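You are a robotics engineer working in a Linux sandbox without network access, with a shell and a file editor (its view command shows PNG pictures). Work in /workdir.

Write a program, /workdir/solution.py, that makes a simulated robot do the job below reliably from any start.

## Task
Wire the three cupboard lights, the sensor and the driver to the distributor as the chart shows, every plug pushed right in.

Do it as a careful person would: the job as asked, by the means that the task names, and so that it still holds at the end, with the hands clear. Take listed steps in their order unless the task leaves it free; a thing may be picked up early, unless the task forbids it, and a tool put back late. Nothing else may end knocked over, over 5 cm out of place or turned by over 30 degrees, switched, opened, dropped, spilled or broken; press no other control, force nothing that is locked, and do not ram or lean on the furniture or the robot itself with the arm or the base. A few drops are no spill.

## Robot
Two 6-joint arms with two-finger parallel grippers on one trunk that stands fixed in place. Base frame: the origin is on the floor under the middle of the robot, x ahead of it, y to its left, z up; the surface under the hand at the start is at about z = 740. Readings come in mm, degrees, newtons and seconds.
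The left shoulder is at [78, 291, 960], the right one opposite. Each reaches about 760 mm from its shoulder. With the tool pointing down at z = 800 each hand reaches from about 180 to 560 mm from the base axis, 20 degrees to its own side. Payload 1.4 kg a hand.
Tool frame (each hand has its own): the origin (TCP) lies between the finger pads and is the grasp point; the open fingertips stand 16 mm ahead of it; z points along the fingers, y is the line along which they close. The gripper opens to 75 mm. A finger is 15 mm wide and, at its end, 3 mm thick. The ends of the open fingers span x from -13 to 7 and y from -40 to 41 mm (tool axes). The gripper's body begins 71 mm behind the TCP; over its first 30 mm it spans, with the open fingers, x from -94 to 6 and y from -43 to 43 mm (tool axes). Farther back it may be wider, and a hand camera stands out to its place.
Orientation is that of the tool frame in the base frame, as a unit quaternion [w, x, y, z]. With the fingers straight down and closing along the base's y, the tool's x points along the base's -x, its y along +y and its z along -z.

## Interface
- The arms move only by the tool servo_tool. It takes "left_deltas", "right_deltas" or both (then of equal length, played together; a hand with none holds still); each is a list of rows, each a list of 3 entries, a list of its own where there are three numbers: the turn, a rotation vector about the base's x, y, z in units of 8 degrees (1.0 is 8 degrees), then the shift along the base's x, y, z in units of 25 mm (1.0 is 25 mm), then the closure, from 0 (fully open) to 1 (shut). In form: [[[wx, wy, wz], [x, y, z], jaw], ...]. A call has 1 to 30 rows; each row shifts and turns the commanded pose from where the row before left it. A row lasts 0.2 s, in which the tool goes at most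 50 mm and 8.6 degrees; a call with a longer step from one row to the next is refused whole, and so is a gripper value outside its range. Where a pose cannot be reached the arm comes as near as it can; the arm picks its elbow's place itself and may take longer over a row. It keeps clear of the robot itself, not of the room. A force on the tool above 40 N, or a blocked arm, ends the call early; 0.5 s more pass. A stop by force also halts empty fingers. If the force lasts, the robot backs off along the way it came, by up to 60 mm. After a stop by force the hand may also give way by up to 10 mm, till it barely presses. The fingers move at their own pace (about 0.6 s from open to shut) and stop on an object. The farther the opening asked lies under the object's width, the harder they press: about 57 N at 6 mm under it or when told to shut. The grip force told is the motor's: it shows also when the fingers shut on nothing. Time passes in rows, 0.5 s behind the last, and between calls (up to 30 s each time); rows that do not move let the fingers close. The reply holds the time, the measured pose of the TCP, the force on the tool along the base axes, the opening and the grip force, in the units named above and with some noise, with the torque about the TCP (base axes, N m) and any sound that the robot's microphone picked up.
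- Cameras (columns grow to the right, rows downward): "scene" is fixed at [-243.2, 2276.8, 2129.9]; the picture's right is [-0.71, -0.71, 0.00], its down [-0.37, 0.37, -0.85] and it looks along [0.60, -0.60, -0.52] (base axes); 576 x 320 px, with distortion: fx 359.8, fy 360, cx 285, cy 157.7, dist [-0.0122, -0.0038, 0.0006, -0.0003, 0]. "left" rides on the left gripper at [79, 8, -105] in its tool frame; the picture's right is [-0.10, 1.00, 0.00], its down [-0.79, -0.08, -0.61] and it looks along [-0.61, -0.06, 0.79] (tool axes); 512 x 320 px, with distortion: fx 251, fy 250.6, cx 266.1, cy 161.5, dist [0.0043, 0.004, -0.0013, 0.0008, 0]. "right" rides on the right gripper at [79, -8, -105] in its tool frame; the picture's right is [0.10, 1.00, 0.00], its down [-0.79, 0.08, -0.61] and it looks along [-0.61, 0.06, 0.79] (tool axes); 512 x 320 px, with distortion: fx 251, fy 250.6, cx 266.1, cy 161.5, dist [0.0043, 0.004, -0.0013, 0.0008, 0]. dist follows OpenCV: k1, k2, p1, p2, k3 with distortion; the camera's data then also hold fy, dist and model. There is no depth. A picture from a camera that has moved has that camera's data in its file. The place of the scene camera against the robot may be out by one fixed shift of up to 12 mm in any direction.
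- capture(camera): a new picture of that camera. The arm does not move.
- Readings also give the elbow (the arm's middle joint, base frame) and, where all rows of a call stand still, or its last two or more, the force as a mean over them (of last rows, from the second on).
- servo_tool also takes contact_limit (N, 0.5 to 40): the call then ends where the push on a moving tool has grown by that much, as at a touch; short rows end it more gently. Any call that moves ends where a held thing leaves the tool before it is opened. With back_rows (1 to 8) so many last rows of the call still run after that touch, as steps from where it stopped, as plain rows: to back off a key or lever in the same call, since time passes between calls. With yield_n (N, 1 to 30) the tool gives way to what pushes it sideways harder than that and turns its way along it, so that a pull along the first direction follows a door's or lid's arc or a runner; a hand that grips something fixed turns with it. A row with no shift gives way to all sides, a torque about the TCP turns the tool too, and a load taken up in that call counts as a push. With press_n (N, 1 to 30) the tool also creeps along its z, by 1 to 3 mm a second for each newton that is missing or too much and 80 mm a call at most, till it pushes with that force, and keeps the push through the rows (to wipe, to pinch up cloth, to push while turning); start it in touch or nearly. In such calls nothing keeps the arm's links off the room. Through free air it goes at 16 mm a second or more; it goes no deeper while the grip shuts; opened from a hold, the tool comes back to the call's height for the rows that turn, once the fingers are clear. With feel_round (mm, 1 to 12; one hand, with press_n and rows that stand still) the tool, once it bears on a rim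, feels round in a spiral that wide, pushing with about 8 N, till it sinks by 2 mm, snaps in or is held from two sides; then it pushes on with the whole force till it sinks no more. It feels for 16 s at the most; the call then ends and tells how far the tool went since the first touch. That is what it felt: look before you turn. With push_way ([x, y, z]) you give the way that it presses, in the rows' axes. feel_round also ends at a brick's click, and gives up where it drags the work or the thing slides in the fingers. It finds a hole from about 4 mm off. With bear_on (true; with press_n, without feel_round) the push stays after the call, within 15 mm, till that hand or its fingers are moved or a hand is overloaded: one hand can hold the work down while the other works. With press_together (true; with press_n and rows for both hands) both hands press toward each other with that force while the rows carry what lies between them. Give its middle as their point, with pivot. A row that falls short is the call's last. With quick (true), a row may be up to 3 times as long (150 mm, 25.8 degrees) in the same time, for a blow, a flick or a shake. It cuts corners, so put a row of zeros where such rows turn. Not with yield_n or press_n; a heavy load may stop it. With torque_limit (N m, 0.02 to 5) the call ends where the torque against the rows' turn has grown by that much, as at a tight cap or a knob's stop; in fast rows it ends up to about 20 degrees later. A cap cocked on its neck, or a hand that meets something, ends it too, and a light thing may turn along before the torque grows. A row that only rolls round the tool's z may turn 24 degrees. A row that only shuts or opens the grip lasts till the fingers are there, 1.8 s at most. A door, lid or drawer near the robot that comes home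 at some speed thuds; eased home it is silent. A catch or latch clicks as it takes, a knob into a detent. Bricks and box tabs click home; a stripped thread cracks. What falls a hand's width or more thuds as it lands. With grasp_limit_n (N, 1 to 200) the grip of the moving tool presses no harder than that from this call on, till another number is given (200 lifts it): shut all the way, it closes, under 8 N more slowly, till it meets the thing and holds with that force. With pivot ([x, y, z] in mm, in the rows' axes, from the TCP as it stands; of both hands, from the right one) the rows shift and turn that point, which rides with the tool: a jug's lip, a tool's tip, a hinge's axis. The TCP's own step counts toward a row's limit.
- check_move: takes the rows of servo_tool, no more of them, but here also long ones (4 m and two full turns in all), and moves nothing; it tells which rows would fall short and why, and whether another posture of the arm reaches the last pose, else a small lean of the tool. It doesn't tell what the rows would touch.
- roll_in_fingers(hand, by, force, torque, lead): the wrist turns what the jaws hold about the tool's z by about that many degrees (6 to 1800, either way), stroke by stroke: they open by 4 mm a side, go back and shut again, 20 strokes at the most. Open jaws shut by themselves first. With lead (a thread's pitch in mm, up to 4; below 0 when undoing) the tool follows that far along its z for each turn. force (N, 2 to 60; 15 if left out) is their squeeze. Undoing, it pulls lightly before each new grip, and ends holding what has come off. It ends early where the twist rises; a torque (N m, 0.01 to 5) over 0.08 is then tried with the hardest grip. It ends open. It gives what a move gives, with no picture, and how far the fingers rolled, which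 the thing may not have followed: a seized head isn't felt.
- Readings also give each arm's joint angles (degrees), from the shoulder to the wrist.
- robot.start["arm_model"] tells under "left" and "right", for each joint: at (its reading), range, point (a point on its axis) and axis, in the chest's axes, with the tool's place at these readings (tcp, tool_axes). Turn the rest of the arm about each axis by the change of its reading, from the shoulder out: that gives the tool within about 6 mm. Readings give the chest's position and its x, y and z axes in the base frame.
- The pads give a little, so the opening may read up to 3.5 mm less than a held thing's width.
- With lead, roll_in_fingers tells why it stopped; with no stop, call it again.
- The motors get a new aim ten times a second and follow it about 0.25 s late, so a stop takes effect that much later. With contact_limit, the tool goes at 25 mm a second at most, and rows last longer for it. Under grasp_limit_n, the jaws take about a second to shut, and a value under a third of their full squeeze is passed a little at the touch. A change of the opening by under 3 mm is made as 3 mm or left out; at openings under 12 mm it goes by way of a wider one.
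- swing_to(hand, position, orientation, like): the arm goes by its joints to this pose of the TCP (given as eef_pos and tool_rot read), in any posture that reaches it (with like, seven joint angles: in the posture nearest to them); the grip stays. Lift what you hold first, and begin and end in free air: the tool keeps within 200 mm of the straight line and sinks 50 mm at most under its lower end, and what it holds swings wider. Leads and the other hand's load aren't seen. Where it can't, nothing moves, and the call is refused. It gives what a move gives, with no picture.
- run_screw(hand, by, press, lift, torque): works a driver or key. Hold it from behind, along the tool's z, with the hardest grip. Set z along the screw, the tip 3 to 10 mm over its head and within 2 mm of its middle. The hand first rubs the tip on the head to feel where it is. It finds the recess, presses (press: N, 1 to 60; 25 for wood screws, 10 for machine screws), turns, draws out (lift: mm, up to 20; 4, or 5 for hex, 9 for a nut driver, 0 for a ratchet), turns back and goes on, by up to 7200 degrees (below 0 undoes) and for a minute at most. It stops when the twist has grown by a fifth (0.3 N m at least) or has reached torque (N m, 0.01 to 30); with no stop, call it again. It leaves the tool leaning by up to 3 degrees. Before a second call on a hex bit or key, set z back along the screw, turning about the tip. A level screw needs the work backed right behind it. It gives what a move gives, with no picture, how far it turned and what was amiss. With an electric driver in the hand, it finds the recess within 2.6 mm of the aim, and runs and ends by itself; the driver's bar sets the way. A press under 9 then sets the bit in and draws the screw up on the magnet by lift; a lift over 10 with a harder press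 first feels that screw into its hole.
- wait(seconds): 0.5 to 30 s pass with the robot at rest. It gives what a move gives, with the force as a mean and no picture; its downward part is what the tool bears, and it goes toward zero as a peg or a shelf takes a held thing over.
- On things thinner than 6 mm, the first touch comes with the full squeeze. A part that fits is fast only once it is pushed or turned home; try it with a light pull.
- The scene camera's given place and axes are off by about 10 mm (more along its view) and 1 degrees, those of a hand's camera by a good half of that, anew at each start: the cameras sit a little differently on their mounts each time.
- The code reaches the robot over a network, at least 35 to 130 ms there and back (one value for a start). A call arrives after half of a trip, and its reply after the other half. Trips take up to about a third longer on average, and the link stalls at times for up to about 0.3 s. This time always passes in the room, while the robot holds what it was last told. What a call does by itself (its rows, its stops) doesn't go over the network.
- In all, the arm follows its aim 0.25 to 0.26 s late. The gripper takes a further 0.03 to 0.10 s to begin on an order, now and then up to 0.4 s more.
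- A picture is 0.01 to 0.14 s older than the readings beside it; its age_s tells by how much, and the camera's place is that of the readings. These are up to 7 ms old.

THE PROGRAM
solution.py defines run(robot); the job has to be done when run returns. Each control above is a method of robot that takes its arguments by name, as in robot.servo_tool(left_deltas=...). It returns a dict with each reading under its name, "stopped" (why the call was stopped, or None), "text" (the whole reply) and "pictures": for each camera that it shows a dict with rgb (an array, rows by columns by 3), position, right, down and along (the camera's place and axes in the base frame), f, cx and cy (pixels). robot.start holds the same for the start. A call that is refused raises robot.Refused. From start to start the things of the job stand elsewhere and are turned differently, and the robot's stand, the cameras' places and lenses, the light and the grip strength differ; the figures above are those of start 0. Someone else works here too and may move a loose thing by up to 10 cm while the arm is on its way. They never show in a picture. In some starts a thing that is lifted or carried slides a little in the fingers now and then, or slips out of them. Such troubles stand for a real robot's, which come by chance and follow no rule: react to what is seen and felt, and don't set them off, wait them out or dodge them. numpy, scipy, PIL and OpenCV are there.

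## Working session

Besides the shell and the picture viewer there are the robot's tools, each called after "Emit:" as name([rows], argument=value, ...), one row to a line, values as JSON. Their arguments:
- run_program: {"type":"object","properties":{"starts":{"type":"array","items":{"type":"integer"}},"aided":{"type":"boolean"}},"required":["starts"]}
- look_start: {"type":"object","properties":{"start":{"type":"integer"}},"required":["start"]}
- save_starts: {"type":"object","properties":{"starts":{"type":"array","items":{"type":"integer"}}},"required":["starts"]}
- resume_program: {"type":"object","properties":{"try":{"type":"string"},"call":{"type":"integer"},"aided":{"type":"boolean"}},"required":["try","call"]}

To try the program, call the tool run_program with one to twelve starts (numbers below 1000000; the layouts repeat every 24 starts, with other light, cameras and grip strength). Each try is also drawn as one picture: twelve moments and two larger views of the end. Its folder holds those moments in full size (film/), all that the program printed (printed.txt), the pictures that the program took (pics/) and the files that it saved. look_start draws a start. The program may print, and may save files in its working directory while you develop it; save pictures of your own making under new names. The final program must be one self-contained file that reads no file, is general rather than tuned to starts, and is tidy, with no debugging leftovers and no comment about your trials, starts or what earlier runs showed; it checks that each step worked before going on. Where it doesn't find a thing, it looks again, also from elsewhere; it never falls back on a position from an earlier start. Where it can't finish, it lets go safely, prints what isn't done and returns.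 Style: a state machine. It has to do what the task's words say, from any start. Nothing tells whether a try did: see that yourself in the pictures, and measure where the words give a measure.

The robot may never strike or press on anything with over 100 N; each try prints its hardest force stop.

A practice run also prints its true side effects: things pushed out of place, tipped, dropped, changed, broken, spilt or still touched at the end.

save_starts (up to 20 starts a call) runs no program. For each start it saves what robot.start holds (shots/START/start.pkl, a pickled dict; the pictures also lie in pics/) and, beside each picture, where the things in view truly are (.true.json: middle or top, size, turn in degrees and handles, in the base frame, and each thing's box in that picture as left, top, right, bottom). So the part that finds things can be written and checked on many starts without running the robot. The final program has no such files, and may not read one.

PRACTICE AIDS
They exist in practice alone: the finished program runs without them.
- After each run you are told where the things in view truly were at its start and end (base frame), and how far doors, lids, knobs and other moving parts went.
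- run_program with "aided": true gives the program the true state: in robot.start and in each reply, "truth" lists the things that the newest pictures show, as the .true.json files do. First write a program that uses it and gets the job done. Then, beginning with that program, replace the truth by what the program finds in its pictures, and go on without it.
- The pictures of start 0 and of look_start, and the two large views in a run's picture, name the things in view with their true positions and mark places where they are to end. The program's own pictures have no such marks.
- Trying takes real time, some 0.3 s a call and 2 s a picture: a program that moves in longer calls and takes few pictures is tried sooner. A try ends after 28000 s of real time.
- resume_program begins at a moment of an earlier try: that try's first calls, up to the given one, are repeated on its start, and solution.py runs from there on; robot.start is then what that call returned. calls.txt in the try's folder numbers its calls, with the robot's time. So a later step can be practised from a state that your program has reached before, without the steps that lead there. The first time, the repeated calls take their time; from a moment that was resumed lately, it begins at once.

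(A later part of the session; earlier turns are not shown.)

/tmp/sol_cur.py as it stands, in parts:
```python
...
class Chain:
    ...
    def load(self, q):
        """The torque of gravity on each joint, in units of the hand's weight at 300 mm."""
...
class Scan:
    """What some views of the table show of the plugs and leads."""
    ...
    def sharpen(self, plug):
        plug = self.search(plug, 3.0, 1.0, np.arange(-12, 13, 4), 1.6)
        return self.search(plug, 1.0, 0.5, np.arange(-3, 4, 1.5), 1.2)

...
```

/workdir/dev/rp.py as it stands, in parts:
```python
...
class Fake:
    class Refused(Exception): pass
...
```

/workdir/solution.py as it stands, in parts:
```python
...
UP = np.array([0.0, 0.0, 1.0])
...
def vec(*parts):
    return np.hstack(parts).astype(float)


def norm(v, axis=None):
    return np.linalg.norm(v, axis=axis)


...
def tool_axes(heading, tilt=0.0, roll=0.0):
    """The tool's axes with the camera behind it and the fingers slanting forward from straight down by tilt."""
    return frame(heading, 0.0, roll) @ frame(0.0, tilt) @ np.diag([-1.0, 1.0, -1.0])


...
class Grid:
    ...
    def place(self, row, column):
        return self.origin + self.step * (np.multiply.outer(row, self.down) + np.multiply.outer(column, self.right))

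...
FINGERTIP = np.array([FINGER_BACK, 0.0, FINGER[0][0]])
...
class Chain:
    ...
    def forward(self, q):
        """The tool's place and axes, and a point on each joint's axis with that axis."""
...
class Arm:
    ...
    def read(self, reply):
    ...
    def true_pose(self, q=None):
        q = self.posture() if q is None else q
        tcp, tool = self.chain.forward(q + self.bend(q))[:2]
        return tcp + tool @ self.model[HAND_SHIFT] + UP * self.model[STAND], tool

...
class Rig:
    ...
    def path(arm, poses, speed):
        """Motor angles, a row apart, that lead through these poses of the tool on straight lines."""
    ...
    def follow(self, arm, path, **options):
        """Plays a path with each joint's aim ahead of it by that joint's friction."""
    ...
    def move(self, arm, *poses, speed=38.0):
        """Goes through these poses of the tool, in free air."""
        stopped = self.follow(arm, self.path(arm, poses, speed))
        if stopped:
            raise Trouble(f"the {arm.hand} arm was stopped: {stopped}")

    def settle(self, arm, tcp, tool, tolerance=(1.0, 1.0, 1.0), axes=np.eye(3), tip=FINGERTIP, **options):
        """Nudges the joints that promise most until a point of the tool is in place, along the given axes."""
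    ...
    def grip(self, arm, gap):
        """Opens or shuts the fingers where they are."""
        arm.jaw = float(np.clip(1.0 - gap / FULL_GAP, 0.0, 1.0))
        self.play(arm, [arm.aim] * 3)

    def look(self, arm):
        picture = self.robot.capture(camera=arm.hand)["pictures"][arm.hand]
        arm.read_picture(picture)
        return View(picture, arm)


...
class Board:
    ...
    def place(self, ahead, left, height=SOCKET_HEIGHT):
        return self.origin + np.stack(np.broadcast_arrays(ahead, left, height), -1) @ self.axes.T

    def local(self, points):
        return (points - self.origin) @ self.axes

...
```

```bash
cd /workdir && for f in build hooks exp5 rp cache ld truth t1 up; do echo "### $f"; cat dev/$f.py; done; ls runs | tail -30; ls dev/*.pkl; df -h . | tail -1
```

```text
### build
import glob,sys,re
# build.py final | build.py dev [experiment.py]
def source(extra=None,final=False):
    parts=[open(f).read().rstrip('\n')+'\n' for f in sorted(glob.glob('/workdir/src/*.py'))]
    s='\n\n'.join(parts)
    if final: return ''.join(l for l in s.splitlines(True) if not l.rstrip().endswith('#DBG'))
    if extra: s+='\n\n'+open(extra).read()
    return s+'\n\n'+open('/workdir/dev/hooks.py').read()
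if __name__=='__main__':
    s=source(sys.argv[2] if len(sys.argv)>2 else None,sys.argv[1]=='final'); compile(s,'solution.py','exec'); open('/workdir/solution.py','w').write(s); print(len(s.splitlines()),'lines')
### hooks
# ---- development hooks ----
import pickle as _pk, time as _tm, traceback as _tb
_LOG = []; _CALLS = []; _T = [0.0]
def note(*a):
    _LOG.append(f"[{len(_CALLS)} {_T[0]:.0f}s] " + " ".join(str(x) for x in a))
def show(*a, **k):
    pass
class _Rec:
    def __init__(s, r):
        s._r = r; s.start = r.start; s.Refused = r.Refused
    def __getattr__(s, n):
        def f(**k):
            try:
                r = getattr(s._r, n)(**k)
            except s._r.Refused as e:
                _CALLS.append((n, k, str(e))); raise
            c = dict(r); c["pictures"] = {h: {a: b for a, b in p.items() if a != "rgb"} for h, p in r.get("pictures", {}).items()}
            _CALLS.append((n, k, c)); _T[0] = r.get("t", _T[0])
            if r.get("stopped"): note("  stopped:", r["stopped"][:110])
            return r
        return f
_run = run
def run(robot):
    np.set_printoptions(precision=2, suppress=True, linewidth=220)
    try:
        _run(_Rec(robot))
    except Exception:
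        note(_tb.format_exc()); print(_tb.format_exc()[-600:])
    note("cpu", _tm.process_time())
    _pk.dump((dict(robot.start), _CALLS), open("calls.pkl", "wb")); open("log.txt", "w").write("\n".join(_LOG) + "\n")
### exp5
CRUISE = TABLE + 110.0
OVERVIEW = ((300, 330, 960, 0, -5), (330, 150, 980, 0, 10), (370, 220, 950, 0, 28), (380, 20, 950, -20, 22), (290, 60, 920, -30, 0))
def run(robot):
    rig=Rig(robot); survey=Survey(rig.arms); parked=set(); V=[]
    def travel(arm,tcp,tool):
        at,rot=arm.true_pose(); poses=[]
        if at[2]<CRUISE-15: poses.append((vec(at[:2],CRUISE),rot))
        if tcp[2]<CRUISE-15: poses.append((vec(tcp[:2],CRUISE),tool))
        poses=[p for p in poses if arm.solve(*p)[1]<1]
        rig.move(arm,*poses,(tcp,tool))
    def visit(arm,tcp,tool,tag):
        q,miss=arm.solve(tcp,tool)
        if miss>0.5 or arm.chain.room(q)<3: note('unreachable',arm.hand,tag,tcp); return None
        for other in rig.arms:
            if other is not arm and other not in parked:
                travel(other,vec(230,430*other.side,1000),tool_axes(30*other.side)); parked.add(other)
        parked.discard(arm); travel(arm,tcp,tool); v=rig.look(arm); v.tag=tag; V.append(v); return v
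    for arm in rig.arms:
        V.append(View(robot.start['pictures'][arm.hand],arm)); V[-1].tag='start'
    for arm in rig.arms:
        for x,y,z,h,t in OVERVIEW: visit(arm,vec(x,y*arm.side,z),tool_axes(h*arm.side,t),'over')
        note('mount',find_mount(arm,[v for v in V if v.arm is arm]) or find_mount(arm,[v for v in V if v.arm is arm][:3]) or find_mount(arm,[v for v in V if v.arm is arm][3:]))
    for v in V: v.update(); survey.add(v)
    note('fit',survey.fit())
    board,fit=Board.find(V); note('board',board.origin,board.heading,fit)
    robot.D=D=dict(V=V,survey=survey,board=board,rig=rig); globals()['D']=D
    for arm in rig.arms[::-1]:
        arm.jaw=1.0; s=arm.side; mid=30
        for a,l,z,h,t,tag in [(-90,mid+s*u,830,0,30,'sock') for u in (260,130,0,-100)]+[(-130,mid+s*u,840,h,20,'turn') for u,h in ((330,s*80),(250,s*45),(120,-s*50),(0,-s*85))]:
            v=visit(arm,board.place(a,l,z),tool_axes(board.heading+h,t),tag)
            if v: survey.add(v)
        for a,l in [(-60,330),(-140,330),(-220,330),(-220,100),(-140,100),(-60,100)]:
            v=visit(arm,board.place(a,mid+s*l,850),tool_axes(board.heading,0),'lead')
            if v: survey.add(v)
        arm.jaw=0.0
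        for a,l,z,h,t in [(-110,220,960,0,52),(-60,150,930,10,58)]:
            visit(arm,board.place(a,l,z),tool_axes(board.heading+h,t),'chart')
    note('fit',survey.fit())
    for v in V: v.update()
    note('agree',board.refine(V,[*LAMPS,*TERMINALS.values()]))
    for arm in rig.arms: note(arm.model)
    arm=rig.arms[0]
    for l in (200,100):
        tcp,tool=board.place(-50,l,790),tool_axes(board.heading,30)
        if visit(arm,tcp,tool,'near'): note('settled',rig.settle(arm,tcp,tool,(2,.7,.7),board.axes))
    travel(arm,vec(230,430*arm.side,1000),tool_axes(30*arm.side))
### rp
"""replay helpers: load(run) -> fake robot; module(run or None) -> namespace"""
import pickle,glob,sys,os,cv2,numpy as np
sys.path.insert(0,'/workdir/dev')
np.set_printoptions(precision=2,suppress=True,linewidth=220)
class End(BaseException): pass
class Fake:
    class Refused(Exception): pass
    def __init__(s,run,limit=None):
        s.start,s.calls=pickle.load(open(f'{run}/calls.pkl','rb')); s.i=0; s.limit=limit or len(s.calls); s.run=run
        s.pics=sorted([f for f in glob.glob(f'{run}/pics/*.png') if not os.path.basename(f).startswith('000_')],key=lambda f:int(os.path.basename(f).split('_')[0])); s.k=0
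    def __getattr__(s,n):
        def f(**k):
            if s.i>=s.limit: raise End()
            name,kw,r=s.calls[s.i]
            if name!=n or set(kw)!=set(k): print('diverged at',s.i,name,n); raise End()
            s.i+=1
            if isinstance(r,str): raise s.Refused(r)
            r=dict(r); r['pictures']={h:dict(p) for h,p in r['pictures'].items()}
            for h,p in r['pictures'].items():
                assert h in s.pics[s.k],(h,s.pics[s.k]); p['rgb']=cv2.imread(s.pics[s.k])[:,:,::-1].copy(); s.k+=1
            return r
        return f
def module(run=None,extra=None):
    import build,types
    m=types.ModuleType('sol'); sys.modules['sol']=m
    src=open(f'{run}/solution.py').read() if run else build.source(extra if extra else '/workdir/dev/norun.py')
    open('/tmp/sol_cur.py','w').write(src)
    exec(compile(src,'/tmp/sol_cur.py','exec'),m.__dict__); return m
### cache
import sys; sys.path.insert(0,'/workdir/dev')
from rp import *
for run in sys.argv[1:]:
    m=module(extra='dev/exp5.py'); f=Fake(run)
    try: m._run(f)
    except (End,m.Trouble): pass
    print(run,*[l[7:] for l in m._LOG if 'tips' in l or 'mount' in l]); print('    ',[l[7:] for l in m._LOG if 'board' in l][-1]); 
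    for a in m.D['rig'].arms: print('    ',a.model)
    D=m.D; 
    for v in D['V']: v.update()
    D=dict(V=D['V'],board=D['board'],arms=D['rig'].arms)
    for v in D['V']: v.log=None
    pickle.dump(D,open(f'dev/D{run.split("start")[1]}.pkl','wb'))
### ld
import sys; sys.path.insert(0,'/workdir/dev')
from rp import *
import time,json
m=module(); globals().update({k:v for k,v in m.__dict__.items() if not k.startswith('_')})
def load(s):
    D=pickle.load(open(f'/workdir/dev/D{s}.pkl','rb'))
    for v in D['V']: v.log=np.log(v.rgb.astype(np.float32)+10)
    return D['V'],D['board'],D['arms']
def save(ims,cols=1,name='a'):
    ims=[np.clip(np.dstack([i]*3) if i.ndim==2 else i,0,255).astype('u1') for i in ims]
    h=max(i.shape[0] for i in ims)+2; w=max(i.shape[1] for i in ims)+2; M=np.zeros((h*-(-len(ims)//cols),w*cols,3),'u1')
    for k,i in enumerate(ims): M[k//cols*h:k//cols*h+i.shape[0],k%cols*w:k%cols*w+i.shape[1]]=i
    cv2.imwrite(f'/workdir/view/{name}.png',M[:,:,::-1])
def zoom(i,k): return cv2.resize(np.ascontiguousarray(i),None,fx=k,fy=k,interpolation=cv2.INTER_CUBIC)
### truth
import json,glob,re
def true_plugs(s):
    T={}
    for f in glob.glob(f'/workdir/shots/{s%24}/pics/*.true.json'):
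        for t in json.load(open(f))['things']:
            if 'plug' in t['name']: T[tuple(t['centre'])]=t['name'].split()[0]
    return T
### t1
exec(open('/workdir/dev/ld.py').read()); exec(open('/workdir/dev/truth.py').read())
out=[]
for s in (2,4,5,8,9,13,14,20,0):
    V,b,A=load(s); W=[v for v in V if v.tag=='lead']; t=time.time()
    S=Scan(W,b); t1=time.time()-t; g=b.plan(20,520,746.5,(310,900)); c,q=S.picture(g); im=np.clip(60+150*(c@[[1,1,1],[-.4,-.4,1],[1,-.4,-.4]]),0,255).astype('u1')
    T=true_plugs(s); E=[]; print(s,end=' ')
    for col,n in zip(COLOURS,(6,2,1)):
        P=S.plugs(col); print(col,' '.join(f'{p.fit:.2f}' for p in P[:n]),'|',' '.join(f'{p.fit:.2f}' for p in P[n:n+3]),end='  ')
        for k,p in enumerate(P):
            pts=np.array(g.cell(p.place(np.array([-13,13,23,13,-13]),np.array([7,7,0,-7,-7]))))[::-1].T
            cv2.polylines(im,[np.int32(pts*8)],True,(0,255,0) if k<n else (255,255,0),1,cv2.LINE_AA,3)
            if k<n:
                tt=[c for c in T if T[c]==col and norm(vec(c)-p.centre)<25]
                if tt: E.append((p.place((PIN[col]-10)/2)[:2],min(tt,key=lambda c:norm(vec(c)-p.centre))[:2]))
    a,c=map(np.array,zip(*E)); M=cv2.estimateAffinePartial2D(a,c,method=cv2.LMEDS)[0]; r=a@M[:,:2].T+M[:,2]-c
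    print('\n    t',round(t1,2),round(time.time()-t,1),len(a),'res',np.abs(r).max(0),r.std(0)); out.append(im)
save(out,2)
### up
import sys,cv2,numpy as np
# up.py out scale in1 [in2...]  (optional crop x0,y0,x1,y1 with @)
out=sys.argv[1]; s=float(sys.argv[2]); cols=int(sys.argv[3]); ims=[]
for a in sys.argv[4:]:
    p,*c=a.split('@'); im=cv2.imread(p)
    if c:
        x0,y0,x1,y1=map(int,c[0].split(',')); im=im[y0:y1,x0:x1]
    ims.append(cv2.resize(im,None,fx=s,fy=s,interpolation=cv2.INTER_CUBIC))
h=max(i.shape[0] for i in ims); w=max(i.shape[1] for i in ims)
rows=(len(ims)+cols-1)//cols
M=np.zeros((h*rows,w*cols,3),np.uint8)
for k,i in enumerate(ims): M[k//cols*h:k//cols*h+i.shape[0],k%cols*w:k%cols*w+i.shape[1]]=i
cv2.imwrite(out,M)
002_start1
004_start0
005_start0
005_start1
005_start27
006_start4
007_start0
007_start3
008_start0
008_start11
008_start13
008_start14
008_start16
008_start2
008_start20
008_start4
008_start5
008_start6
008_start8
008_start9
dev/D0.pkl
dev/D11.pkl
dev/D13.pkl
dev/D14.pkl
dev/D16.pkl
dev/D2.pkl
dev/D20.pkl
dev/D4.pkl
dev/D5.pkl
dev/D6.pkl
dev/D8.pkl
dev/D9.pkl
dev/pose0.pkl
dev/pose1.pkl
dev/pose27.pkl
/dev/vda        252G  2.1G   80G   3% /
```

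View /workdir/start0/pics/000_scene.png

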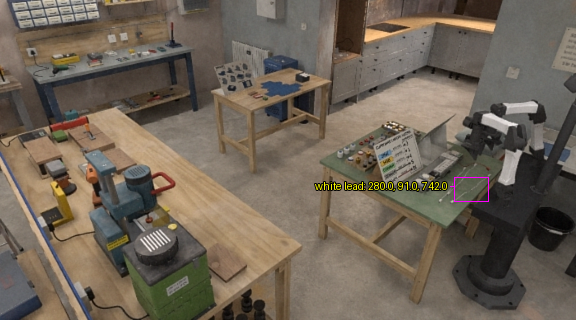

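```bash
cd /workdir && python3 dev/t1.py && ls runs/008_start0 runs/008_start0/film && cat runs/008_start0/log.txt | cut -c1-200 | tail -30
```

```text
2 white 2.98 2.93 2.88 2.80 2.49 2.48 | 1.14 1.04 0.96  black 1.70 1.61 | 0.42  red 1.95 | 0.77 0.66  
    t 0.12 2.5 9 res [1.02 0.6 ] [0.54 0.31]
4 white 2.88 2.85 2.66 2.47 2.23 2.19 | 1.21 1.14 1.00  black 1.66 1.53 | 0.82 0.65 0.60  red 2.03 | 0.70 0.61 0.60  
    t 0.13 2.5 9 res [0.98 0.9 ] [0.58 0.59]
5 white 2.82 2.81 2.79 2.75 2.73 2.67 | 1.17 1.17 0.72  black 1.55 1.39 | 0.43 0.39  red 2.35 | 0.61 0.57  
    t 0.12 2.6 9 res [1.15 1.2 ] [0.69 0.58]
8 white 3.04 2.94 2.92 2.90 2.74 2.31 | 1.07 1.02 0.69  black 2.04 1.77 | 0.74 0.48  red 2.10 | 0.68 0.65  
    t 0.14 2.8 9 res [1.25 1.13] [0.57 0.48]
9 white 2.72 2.66 2.66 2.62 2.58 2.56 | 1.09 0.92 0.84  black 1.55 1.54 | 0.42  red 1.89 | 0.57 0.56  
    t 0.13 2.8 9 res [0.94 0.56] [0.51 0.35]
13 white 2.89 2.81 2.80 2.65 2.58 2.38 | 1.18 0.99 0.82  black 1.57 1.33 | 0.65 0.65 0.53  red 2.25 | 0.71 0.66 0.58  
    t 0.14 3.1 9 res [3.56 2.69] [1.2  0.89]
14 white 2.77 2.76 2.69 2.60 2.30 1.90 | 1.09 1.03 0.96  black 1.62 1.46 | 0.62 0.42  red 2.08 | 0.60 0.59  
    t 0.13 2.6 8 res [4.65 7.78] [1.63 2.71]
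20 white 2.79 2.75 2.64 2.40 2.16 1.40 | 1.17 1.08 0.80  black 1.72 1.65 | 1.01 0.99 0.86  red 2.02 | 0.65 0.64  
    t 0.12 2.6 9 res [1.28 1.14] [0.62 0.68]
0 white 2.84 2.79 2.77 2.62 2.52 2.43 | 1.20 1.01 0.75  black 1.89 1.65 | 0.80 0.37  red 2.16 | 0.51  
    t 0.13 2.8 9 res [0.64 1.31] [0.45 0.61]
runs/008_start0:
calls.pkl
calls.txt
film
film.png
log.txt
pics
printed.txt
solution.py

runs/008_start0/film:
00_0s.png
01_11s.png
02_23s.png
03_42s.png
04_55s.png
05_67s.png
06_73s.png
07_85s.png
08_97s.png
09_110s.png
10_124s.png
11_136s.png
[11 13s] mount True
[22 27s] mount True
[22 27s] fit [792, 497]
[22 27s] board [468.   22.1   0. ] -1.0 0.75150436
[50 69s] unreachable right chart [361.86 243.99 960.  ]
[85 119s] fit [2432, 1847]
[85 119s] board [467.74  20.49   0.  ] -0.72 [-0.24 -1.62  0.   -0.25] 130 129 0.27
[85 119s] board [467.73  20.48   0.  ] -0.72 [-0.   -0.01 -0.   -0.25] 129 128 0.27
[85 119s] board [467.73  20.49   0.  ] -0.72 [-0.    0.   -0.   -0.24] 128 127 0.27
[85 119s] agree 127
[85 119s] [ 0.59 -0.51  0.16  1.95 -0.48  1.24  0.27  0.08  2.13  4.31 -0.11  0.47  0.04  2.56 -0.35 -2.61  1.34]
[85 119s] [-0.4  -0.43  0.16  3.68  1.87  0.46  0.27  0.04  2.29  3.31 -0.16 -0.04  0.24  3.04 -0.47 -3.18  0.74]
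[87 123s]    settle 0 [-0.1 -1.2 -0.9  0.   0.1 -0.1]
[88 124s]    settle 1 [-0.2  0.6 -1.2  0.1  0.1 -0.2]
[89 125s]    settle 2 [ 1.5 -0.3  0.8  0.1 -0.2 -0.2]
[90 126s]    settle 3 [ 0.8 -0.2  0.  -0.  -0.1 -0.1]
[90 126s] settled True
[92 128s]    settle 0 [ 0.4 -0.8 -1.8  0.   0.  -0.1]
[93 130s]    settle 1 [ 0.7  1.7 -0.9  0.5 -0.2  0.1]
[94 131s]    settle 2 [ 0.4 -1.6 -0.5  0.4 -0.3  0.3]
[95 132s]    settle 3 [ 0.5  0.3 -0.4  0.5 -0.2  0.1]
[95 132s] settled True
[96 136s] cpu 15.45097921
```

View /workdir/view/a.png

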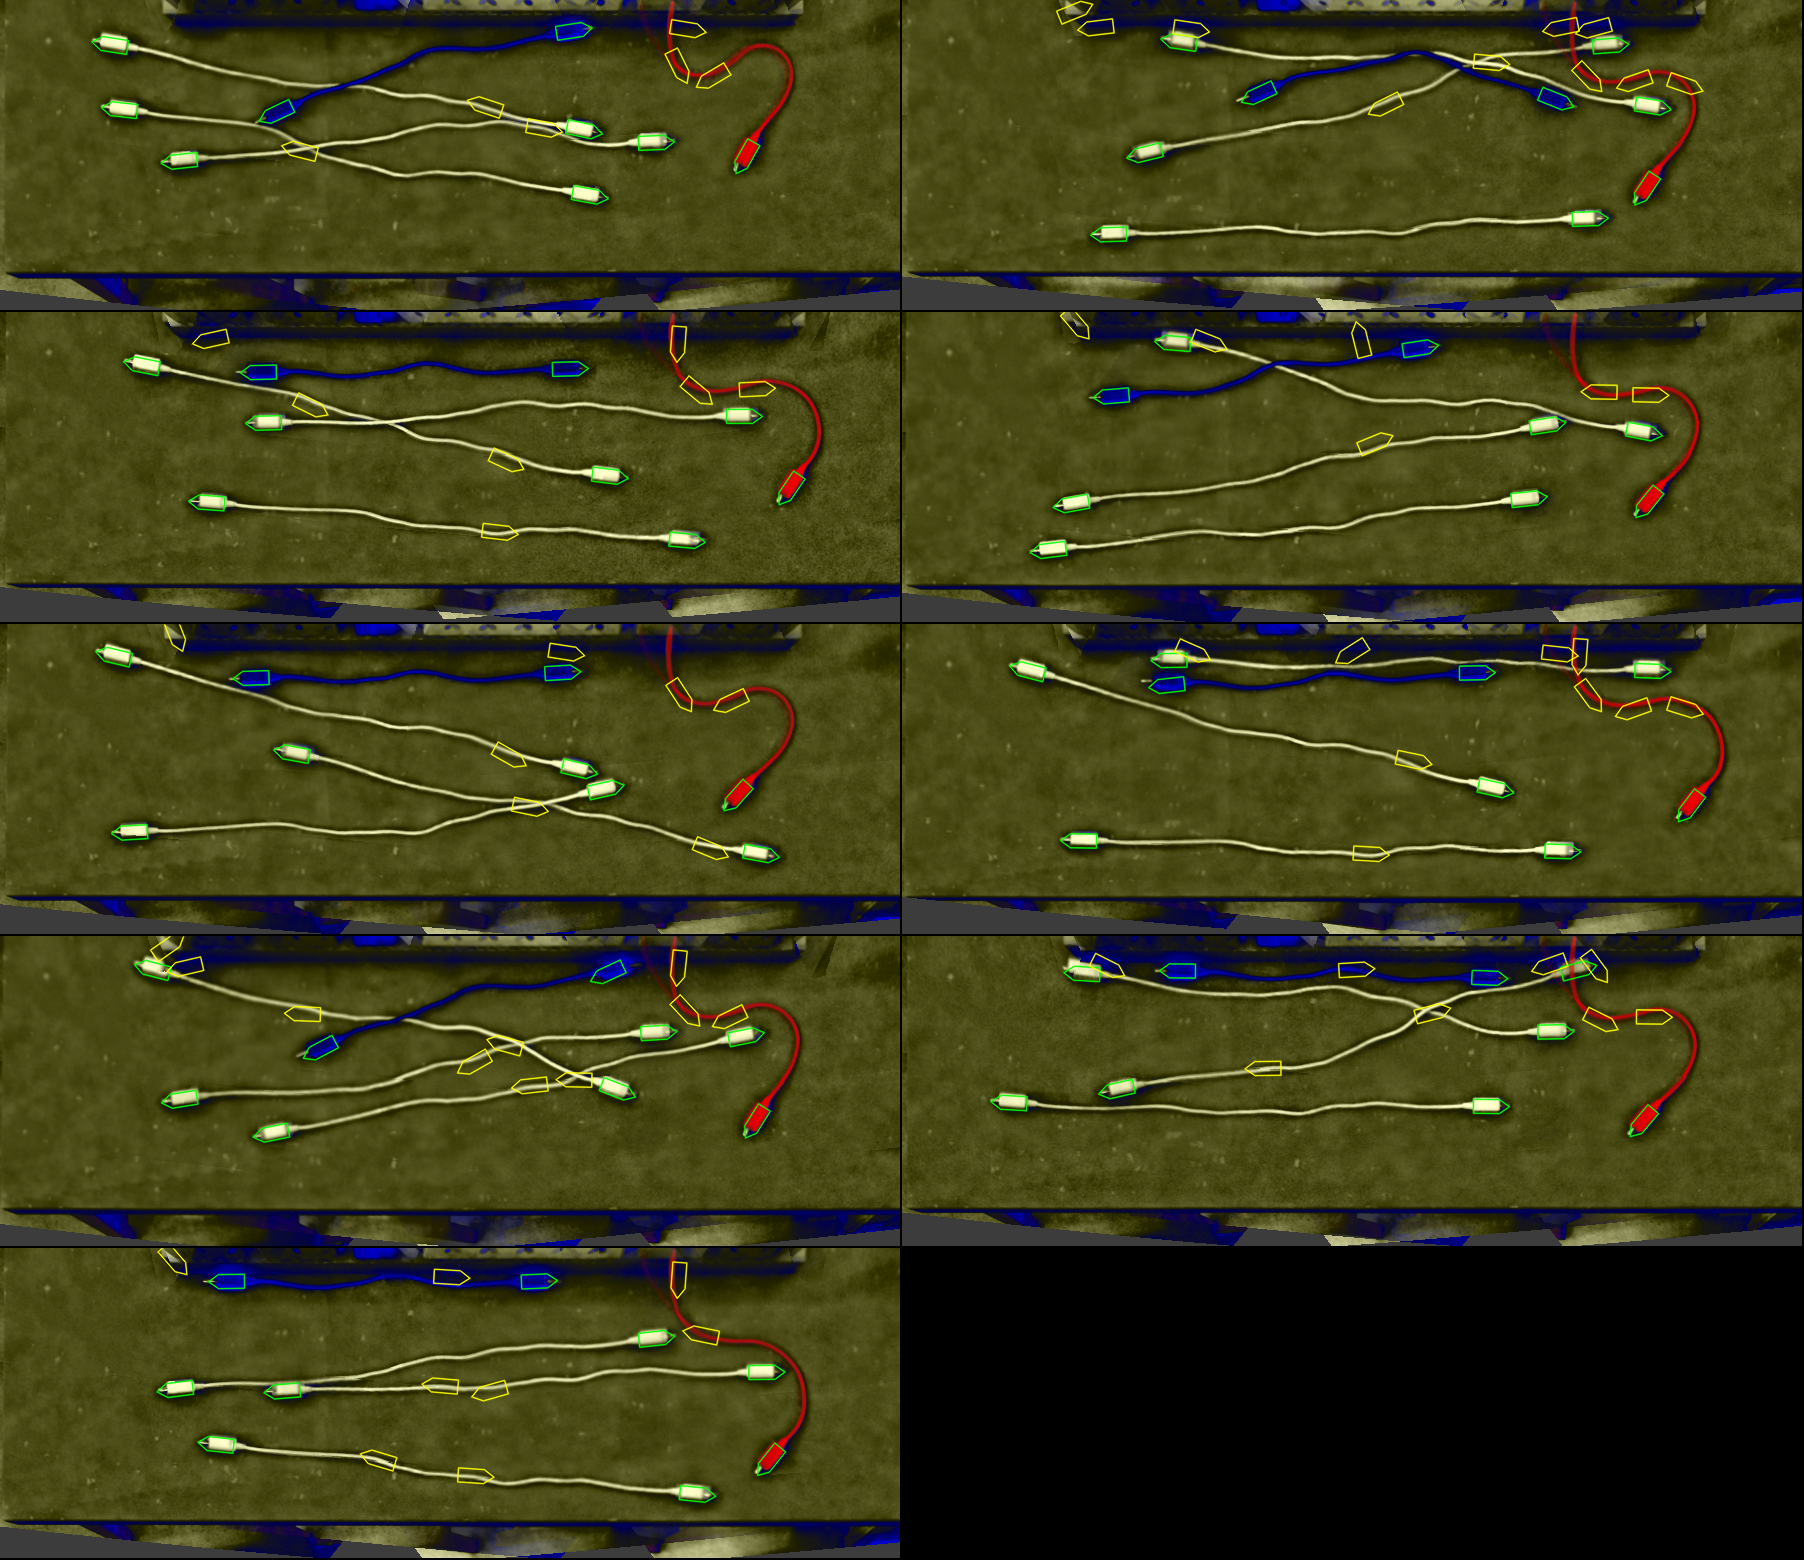

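```bash
cd /workdir && ls runs/008_start0/pics | head -100 | tr '\n' ' '; cat shots/0/pics/000_left.true.json | head -c 2500
```

```text
000_left.json 000_left.png 000_right.json 000_right.png 000_scene.json 000_scene.png 004_left.json 004_left.png 006_left.json 006_left.png 008_left.json 008_left.png 011_left.json 011_left.png 013_left.json 013_left.png 017_right.json 017_right.png 019_right.json 019_right.png 022_right.json 022_right.png 024_right.json 024_right.png 026_right.json 026_right.png 029_right.json 029_right.png 031_right.json 031_right.png 033_right.json 033_right.png 036_right.json 036_right.png 038_right.json 038_right.png 041_right.json 041_right.png 043_right.json 043_right.png 046_right.json 046_right.png 048_right.json 048_right.png 051_right.json 051_right.png 053_right.json 053_right.png 055_right.json 055_right.png 058_right.json 058_right.png 060_right.json 060_right.png 063_right.json 063_right.png 067_left.json 067_left.png 069_left.json 069_left.png 071_left.json 071_left.png 074_left.json 074_left.png 077_left.json 077_left.png 079_left.json 079_left.png 082_left.json 082_left.png 084_left.json 084_left.png 087_left.json 087_left.png 089_left.json 089_left.png 091_left.json 091_left.png 094_left.json 094_left.png 096_left.json 096_left.png 098_left.json 098_left.png 101_left.json 101_left.png 103_left.json 103_left.png 105_left.json 105_left.png 111_left.json 111_left.png {"time_s": 0.0, "things": [{"name": "white lead", "centre": [280.0, 91.0, 742.0], "corners": [[259.0, -123.0, 746.0], [303.0, 305.0, 746.0], [303.0, 305.0, 746.0], [259.0, -123.0, 746.0]], "top_z": 746.0, "box": [44, 32, 354, 48]}, {"name": "white plug", "centre": [305.0, 326.0, 746.0], "size": [13.0, 13.0, 46.0], "yaw": -90.0, "tilt": 90, "foot_top_z": [740.0, 753.0], "box":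 [353, 41, 386, 53]}, {"name": "white plug", "centre": [257.0, -144.0, 746.0], "size": [13.0, 13.0, 46.0], "yaw": 74.0, "tilt": 90, "foot_top_z": [740.0, 753.0], "box": [8, 30, 46, 43]}, {"name": "white lead", "centre": [370.0, 23.0, 742.0], "corners": [[378.0, -192.0, 746.0], [378.0, -192.0, 746.0], [361.0, 238.0, 746.0], [361.0, 238.0, 746.0]], "top_z": 746.0, "box": [46, 88, 306, 121]}, {"name": "white plug", "centre": [360.0, 259.0, 746.0], "size": [13.0, 13.0, 46.0], "yaw": -43.0, "tilt": 90, "foot_top_z": [740.0, 753.0], "box": [305, 82, 336, 95]}, {"name": "white plug", "centre": [378.0, -213.0, 746.0], "size": [13.0, 13.0, 46.0], "yaw": 49.0, "tilt": 90, "foot_top_z": [740.0, 753.0], "box": [19, 116, 48, 126]}, {"name": "white lead", "centre": [387.0, 132.0, 742.0], "corners": [[409.0, -82.0, 746.0], [409.0, -82.0, 746.0], [364.0, 345.0, 746.0], [364.0, 345.0, 746.0]], "top_z": 746.0, "box": [120, 85, 375, 133]}, {"name": "white plug", "centre": [361.0, 367.0, 746.0], "size": [13.0, 13.0, 46.0], "yaw": -106.0, "tilt": 90, "foot_top_z": [740.0, 753.0], "box": [375, 78, 406, 90]}, {"name": "white plug", "centre": [412.0, -103.0, 746.0], "size": [13.0, 13.0, 46.0], "yaw": 77.0, "tilt": 90, "foot_top_z": [740.0, 753.0], "box": [95, 128, 122, 140]}, {"name": "black lead", "centre": [470.0, 166.0, 743.0], "corners": [[469.0, 36.0, 746.0], [469.0, 36.0, 746.0], [469.0, 296.0, 746.0], [469.0, 296.0, 746.0]], "top_z": 746.0, "box": [201, 144, 335, 156]}, {"name": "black plug", "centre": [469.0, 319.0, 746.0], "size": [13.0, 13.0, 51.0], "yaw": -112.0, "tilt": 90, "foot_top_z": [740.0, 753.0]}, {"name": "black plug", "centre": [469.0, 12.0, 746.0], "size": [13.0, 13.0, 51.0], "yaw": 101.0, "tilt": 90, "foot_top_z": [740.0, 753.0]}, {"name": "red lead", "centre": [401.0, -192.0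, 747.0], "corners": [[348.0, -254.0, 742.0], [482.0, -116.0, 771.0], [473.0, -115.0, 771.0], [310.0, -236.0, 746.0]], "top_z": 771.0, "box": [0, 105, 112, 175]}, {"name": "red plug", "centre": [294.0, -222.0, 746.0], "size": [13.0, 13.0, 46.0], "yaw": -170.0, "tilt": 90, "foot_top_z": [740.0, 753.0]}]}
```

```bash
cd /workdir && P=runs/008_start0/pics; python3 dev/up.py view/a.png 1.6 2 $P/069_left.png $P/071_left.png $P/101_left.png $P/103_left.png $P/105_left.png $P/033_right.png
```

```text
(no output)
```

View /workdir/view/a.png

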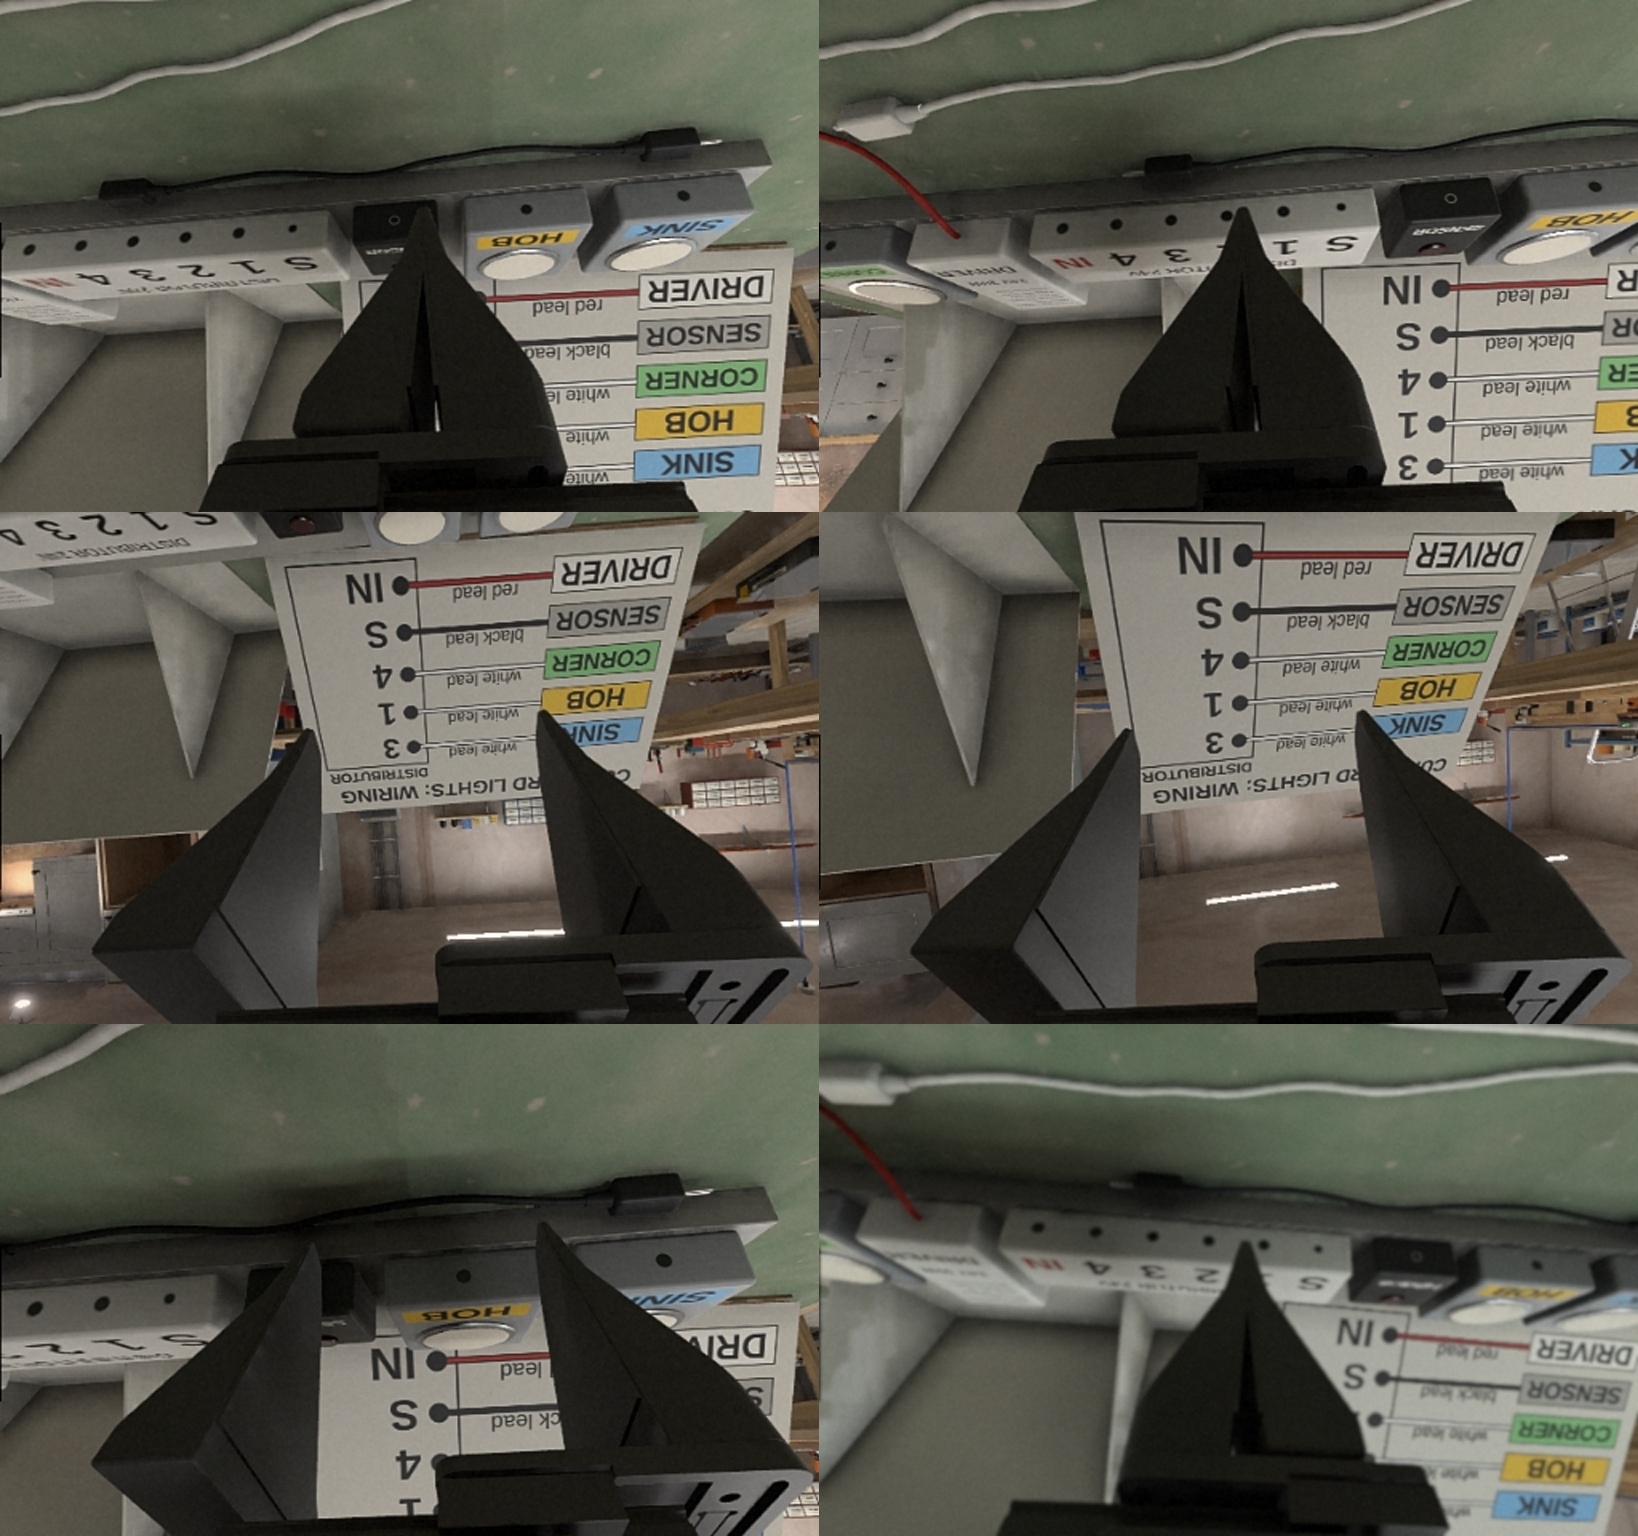

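```bash
cd /workdir && head -20 runs/008_start0/calls.txt | cut -c1-160; tail -3 runs/008_start0/calls.txt | cut -c1-200; python3 - <<'E'
import pickle
s,c=pickle.load(open('/workdir/runs/008_start0/calls.pkl','rb'))
print(len(c),[x[0] for x in c[:12]]); print(c[0][2].keys()); print(c[0][2]['text'][:900])
E
```

```text
1 3.0 s servo_tool
2 5.1 s servo_tool
3 5.2 s capture
4 7.3 s servo_tool
5 7.4 s capture
6 9.1 s servo_tool
7 9.2 s capture
8 11.4 s servo_tool
9 11.6 s capture
10 13.4 s servo_tool
11 13.6 s capture
12 16.7 s servo_tool
13 18.7 s servo_tool
14 18.8 s capture
15 21.0 s servo_tool
16 21.1 s capture
17 22.8 s servo_tool
18 22.9 s capture
19 25.2 s servo_tool
20 25.3 s capture
94 131.0 s servo_tool
95 132.1 s servo_tool
96 135.5 s servo_tool
96 ['servo_tool', 'servo_tool', 'capture', 'servo_tool', 'capture', 'servo_tool', 'capture', 'servo_tool', 'capture', 'servo_tool', 'capture', 'servo_tool']
dict_keys(['stopped', 'text', 't', 'left_eef_pos', 'left_tool_rot', 'left_ft_force', 'left_ft_torque', 'left_finger_gap', 'left_grasp_force', 'left_joint angles', 'left_elbow', 'right_eef_pos', 'right_tool_rot', 'right_ft_force', 'right_ft_torque', 'right_finger_gap', 'right_grasp_force', 'right_joint angles', 'right_elbow', "right joints allow a turn about the tool's z of", 'chest position', 'chest axes', 'pictures'])
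t: 3.0
left_eef_pos: [286.3, 174.0, 1026.3]
left_tool_rot: [0.004, 0.002, 1.0, 0.001]
left_ft_force: [-0.7, -0.3, 0.0]
left_ft_torque: [-0.01, -0.01, -0.03]
left_finger_gap: 75.2
left_grasp_force: 0.0
left_joint angles: [25.2, 6.1, 0.0, 87.4, 86.0, 90.3, 25.0]
left_elbow: [103.9, 279.0, 1222.0]
right_eef_pos: [233.1, -432.1, 996.2]
right_tool_rot: [-0.002, 0.257, 0.966, -0.002]
right_ft_force: [-1.5, 2.7, -1.6]
right_ft_torque: [-0.05, 0.05, -0.03]
right_finger_gap: 75.2
right_grasp_force: 0.0
right_joint angles: [-35.9, -2.2, 0.0, 103.1, 79.2, 90.3, -6.1]
right_elbow: [68.2, -306.1, 1224.1]
right joints allow a turn about the tool's z of: [130.0, -120.0]
chest position: [-0.0, 0.1, 960.1]
chest axes: [[1.0, 0.0, 0.0], [0.0, 1.0, 0.0], [0.0, 0.0, 1.0]]
```

```bash
cd /workdir && cat > dev/hooks.py <<'E'
# ---- development hooks ----
import pickle as _pk, time as _tm, traceback as _tb, glob as _gl, os as _os
_LOG = []; _CALLS = []; _T = [0.0]
def note(*a):
    _LOG.append(f"[{len(_CALLS)} {_T[0]:.0f}s] " + " ".join(str(x) for x in a))
def _history(folder):
    """start and calls of an earlier try, each picture with the name of its file"""
    start, calls = _pk.load(open(f"{folder}/calls.pkl", "rb"))
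    files = sorted([f for f in _gl.glob(f"{folder}/pics/*.png") if not _os.path.basename(f).startswith("000_")], key=lambda f: int(_os.path.basename(f).split("_")[0]))
    own = [p for c in calls if not isinstance(c[2], str) for p in c[2]["pictures"].values() if "file" not in p]
    for p, f in zip(own, files[len(files) - len(own):]):
        p["file"] = f
    return start, calls
class _End(BaseException):
    pass
class _Rec:
    def __init__(s, r, resume=None):
        s._r = r; s._old = []
        s.Refused = r.Refused if r else type("Refused", (Exception,), {})
        if resume:
            s.start, s._old = _history(resume[0]); s._old = s._old[:resume[1]]
        else:
            s.start = r.start
    def __getattr__(s, n):
        def f(**k):
            if len(_CALLS) < len(s._old):
                name, kw, c = s._old[len(_CALLS)]
                if name != n or set(kw) != set(k):
                    note("DIVERGED", name, list(kw), n, list(k)); print(_LOG[-1]); raise _End()
                _CALLS.append((name, kw, c))
                if isinstance(c, str): raise s.Refused(c)
                r = dict(c); r["pictures"] = {h: dict(p, rgb=cv2.imread(p["file"])[:, :, ::-1].copy()) for h, p in c["pictures"].items()}
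            elif s._r is None:
                raise _End()
            else:
                try:
                    r = getattr(s._r, n)(**k)
                except s._r.Refused as e:
                    _CALLS.append((n, k, str(e))); raise
                c = dict(r); c["pictures"] = {h: {a: b for a, b in p.items() if a != "rgb"} for h, p in r.get("pictures", {}).items()}
                _CALLS.append((n, k, c))
            _T[0] = r.get("t", _T[0])
            if r.get("stopped"): note("  stopped:", r["stopped"][:110])
            return r
        return f
_run = run
def run(robot):
    np.set_printoptions(precision=2, suppress=True, linewidth=220)
    rec = _Rec(robot, _RESUME)
    try:
        _run(rec)
    except (Exception, _End):
        note(_tb.format_exc()); print(_tb.format_exc()[-600:])
    note("cpu", _tm.process_time())
    _pk.dump((dict(rec.start), _CALLS), open("calls.pkl", "wb")); open("log.txt", "w").write("\n".join(_LOG) + "\n")
E
cat > dev/build.py <<'E'
import glob,sys,re
# build.py final | build.py dev [experiment.py|-] [run n]
def source(extra=None,final=False,resume=None):
    parts=[open(f).read().rstrip('\n')+'\n' for f in sorted(glob.glob('/workdir/src/*.py'))]
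    s='\n\n'.join(parts)
    if final: return ''.join(l for l in s.splitlines(True) if not l.rstrip().endswith('#DBG'))
    if extra and extra!='-':
        for e in extra.split(','): s+='\n\n'+open(e).read()
    return s+f'\n\n_RESUME = {resume!r}\n'+open('/workdir/dev/hooks.py').read()
if __name__=='__main__':
    a=sys.argv+[None]*3
    s=source(a[2],a[1]=='final',('/workdir/runs/'+a[3],int(a[4])) if a[3] else None); compile(s,'solution.py','exec'); open('/workdir/solution.py','w').write(s); print(len(s.splitlines()),'lines')
E
cat > dev/exp6.py <<'E'
_survey = run
def grasp_pose(plug, tilt, back=-8.0, low=-5.0):
    tool = tool_axes(plug.heading, tilt)
    return plug.place(back, 0, low) - tool @ FINGERTIP, tool
def run(robot):
    _survey(robot)
    rig, board, V = D['rig'], D['board'], D['V']; arm = rig.arms[0]
    def say(tag):
        r = _CALLS[-1][2]; at, rot = arm.true_pose()
        note(tag, 'tcp', board.local(at).round(1), 'cmd-read', (arm.chain.forward(arm.aim)[0] - arm.chain.forward(arm.q)[0]).round(1), 'F', arm.force, 'gap', arm.gap, r.get('left_grasp_force'), '|', [l for l in r['text'].splitlines() if not l.startswith(('left', 'right', 'chest', 't:'))])
    plugs = Scan([v for v in V if v.tag == 'lead'], board).plugs(WHITE)[:6]
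    plug = min(plugs, key=lambda p: norm(p.centre[:2] - [290, 320])); note(plug)
    tcp, tool = grasp_pose(plug, 30)
    arm.jaw = 1 - 30 / 75
    rig.move(arm, (vec(tcp[:2], 870), tool), (tcp + 45 * UP, tool))
    v = rig.look(arm); plug = Scan([v], board).sharpen(plug); note(plug)
    tcp, tool = grasp_pose(plug, 30)
    rig.move(arm, (tcp + 14 * UP, tool), speed=15); note(rig.settle(arm, tcp + 12 * UP, tool, (1.2, 1.5, 2), plug.axes)); say('above')
    v = rig.look(arm); note(Scan([v], board).sharpen(plug))
    rig.follow(arm, rig.path(arm, [(tcp - 1.0 * UP, tool)], 4), contact_limit=6); say('down')
    v = rig.look(arm); note(Scan([v], board).sharpen(plug), 'tip', (v.tcp + v.tool @ FINGERTIP - plug.centre) @ plug.axes)
    rig.grip(arm, 0); say('shut')
    v = rig.look(arm); note(Scan([v], board).sharpen(plug), 'tip', (v.tcp + v.tool @ FINGERTIP - plug.centre) @ plug.axes)
    hold = (plug.centre - v.tcp) @ v.tool; note('hold', hold)
    at, rot = arm.true_pose()
    rig.move(arm, (at + 25 * UP, rot), speed=12); say('up'); rig.look(arm)
    rig.move(arm, (at + 60 * UP, rot), speed=20); rig.look(arm)
    tool = tool_axes(board.heading, 30)
    rig.move(arm, (board.place(-90, 297, 800) - tool @ hold, tool), speed=25); rig.look(arm)
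    rig.move(arm, (board.place(-45, 297, 790) - tool @ hold, tool), speed=15); rig.look(arm)
    rig.move(arm, (board.place(-32, 297, 771) - tool @ hold, tool), speed=10)
    note(rig.settle(arm, board.place(-30, 297, 771) - tool @ hold, tool, (2, .7, .7), board.axes)); say('front'); rig.look(arm)
    rig.robot.capture(camera='scene')
E
python3 dev/build.py dev dev/exp5.py,dev/exp6.py 008_start0 96
```

```text
1096 lines
```

Emit:
resume_program(try="008_start0", call=96)

```text
start 0: the program ran to its end; ended at 173 s after 22 calls; force stops 0; side effects: light white a is still touched; picture: runs/009_start0/film.png
truly, at the start (base frame, mm): white lead middle [280.0, 91.0, 742.0]; white plug middle [305.0, 326.0, 746.0], turned -90.0 degrees; white plug middle [257.0, -144.0, 746.0], turned 74.0 degrees; white lead middle [370.0, 23.0, 742.0]; white plug middle [360.0, 259.0, 746.0], turned -43.0 degrees; white plug middle [378.0, -213.0, 746.0], turned 49.0 degrees; white lead middle [387.0, 132.0, 742.0]; white plug middle [361.0, 367.0, 746.0], turned -106.0 degrees; white plug middle [412.0, -103.0, 746.0], turned 77.0 degrees; black lead middle [470.0, 166.0, 743.0]; black plug middle [469.0, 319.0, 746.0], turned -112.0 degrees; black plug middle [469.0, 12.0, 746.0], turned 101.0 degrees; red lead middle [401.0, -192.0, 747.0]; red plug middle [294.0, -222.0, 746.0], turned -170.0 degrees
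truly, at the end (base frame, mm): white lead middle [320.0, 165.0, 749.0]; white plug middle [453.0, 326.0, 772.0], turned -13.0 degrees; white lead middle [370.0, 23.0, 742.0]; white plug middle [378.0, -213.0, 746.0], turned 49.0 degrees; white plug middle [412.0, -103.0, 746.0], turned 77.0 degrees; black lead middle [470.0, 166.0, 743.0]; black plug middle [469.0, 319.0, 746.0], turned -112.0 degrees; red lead middle [401.0, -192.0, 747.0]; red plug middle [294.0, -222.0, 746.0], turned -170.0 degrees; wiring chart middle [725.0, 297.0, 872.0], turned -95.0 degrees; blue rag middle [38.0, -629.0, 843.0], its own corners [[142.0, -509.0, 843.0], [-75.0, -523.0, 844.0], [-63.0, -742.0, 843.0], [155.0, -729.0, 844.0]], 100% lying open
```

```bash
cd /workdir && R=runs/009_start0; tail -n +24 $R/log.txt | cut -c1-260; ls $R/pics | grep png | tr '\n' ' '; tail -3 $R/calls.txt; python3 dev/up.py view/a.png 1.15 3 $(ls $R/pics/*_left.png | tail -9)
```

```text
[95 132s] settled True
[96 136s] <white [295.  322.4 746.5] h83 f2.84>
[98 154s] <white [296.3 320.3 746.5] h83 f1.86>
[99 155s]    settle 0 [-0.8 -0.8 -0.8 -0.1 -0.1  0. ]
[100 156s]    settle 1 [-0.6  0.3  0.  -0.   0.  -0. ]
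[100 156s] True
[100 156s] above tcp [-175.9  288.   770.6] cmd-read [-2.2 -1.8 -2.8] F [-0.5 -0.6  0.2] gap 30.4 0.0 | []
[101 156s] <white [295.9 320.8 746.5] h82 f0.66>
[102 158s] down tcp [-176.9  287.5  760.1] cmd-read [-4.2  0.6 -5.5] F [-0.7 -0.7  6.1] gap 30.4 0.0 | []
[103 158s] <white [297.4 321.1 746.5] h82 f0.43> tip [-8.75  1.44 -3.62]
[104 160s] shut tcp [-176.8  287.6  760.1] cmd-read [-4.3  0.5 -5.6] F [-1.4 -1.2  5.9] gap 12.0 57.3 | []
[105 160s] <white [294.4 321.5 746.5] h88 f0.30> tip [-8.59  1.33 -3.67]
[105 160s] hold [-2.78 -1.31 17.13]
[106 161s] up tcp [-176.7  287.4  784.8] cmd-read [ 3.  -1.4  3.9] F [ 0.7  0.6 -2.1] gap 12.0 56.9 | []
[114 170s]    settle 0 [ 0.8 -1.5 -1.1  0.  -0.1 -0.1]
[115 171s]    settle 1 [-1.1  0.2 -1.1  0.1  0.2 -0. ]
[116 172s]    settle 2 [-0.4 -0.3  0.5  0.1  0.1  0. ]
[116 172s] True
[116 172s] front tcp [-40.3 298.6 784.1] cmd-read [-2.  -1.2 -1.7] F [-1.  -0.6  0.1] gap 12.0 57.0 | []
[118 172s] cpu 16.327551467
120_left.png 123_left.png 125_left.png 127_left.png 129_left.png 132_left.png 134_left.png 136_left.png 141_left.png 142_scene.png 116 172.4 s servo_tool
117 172.6 s capture
118 172.7 s capture
```

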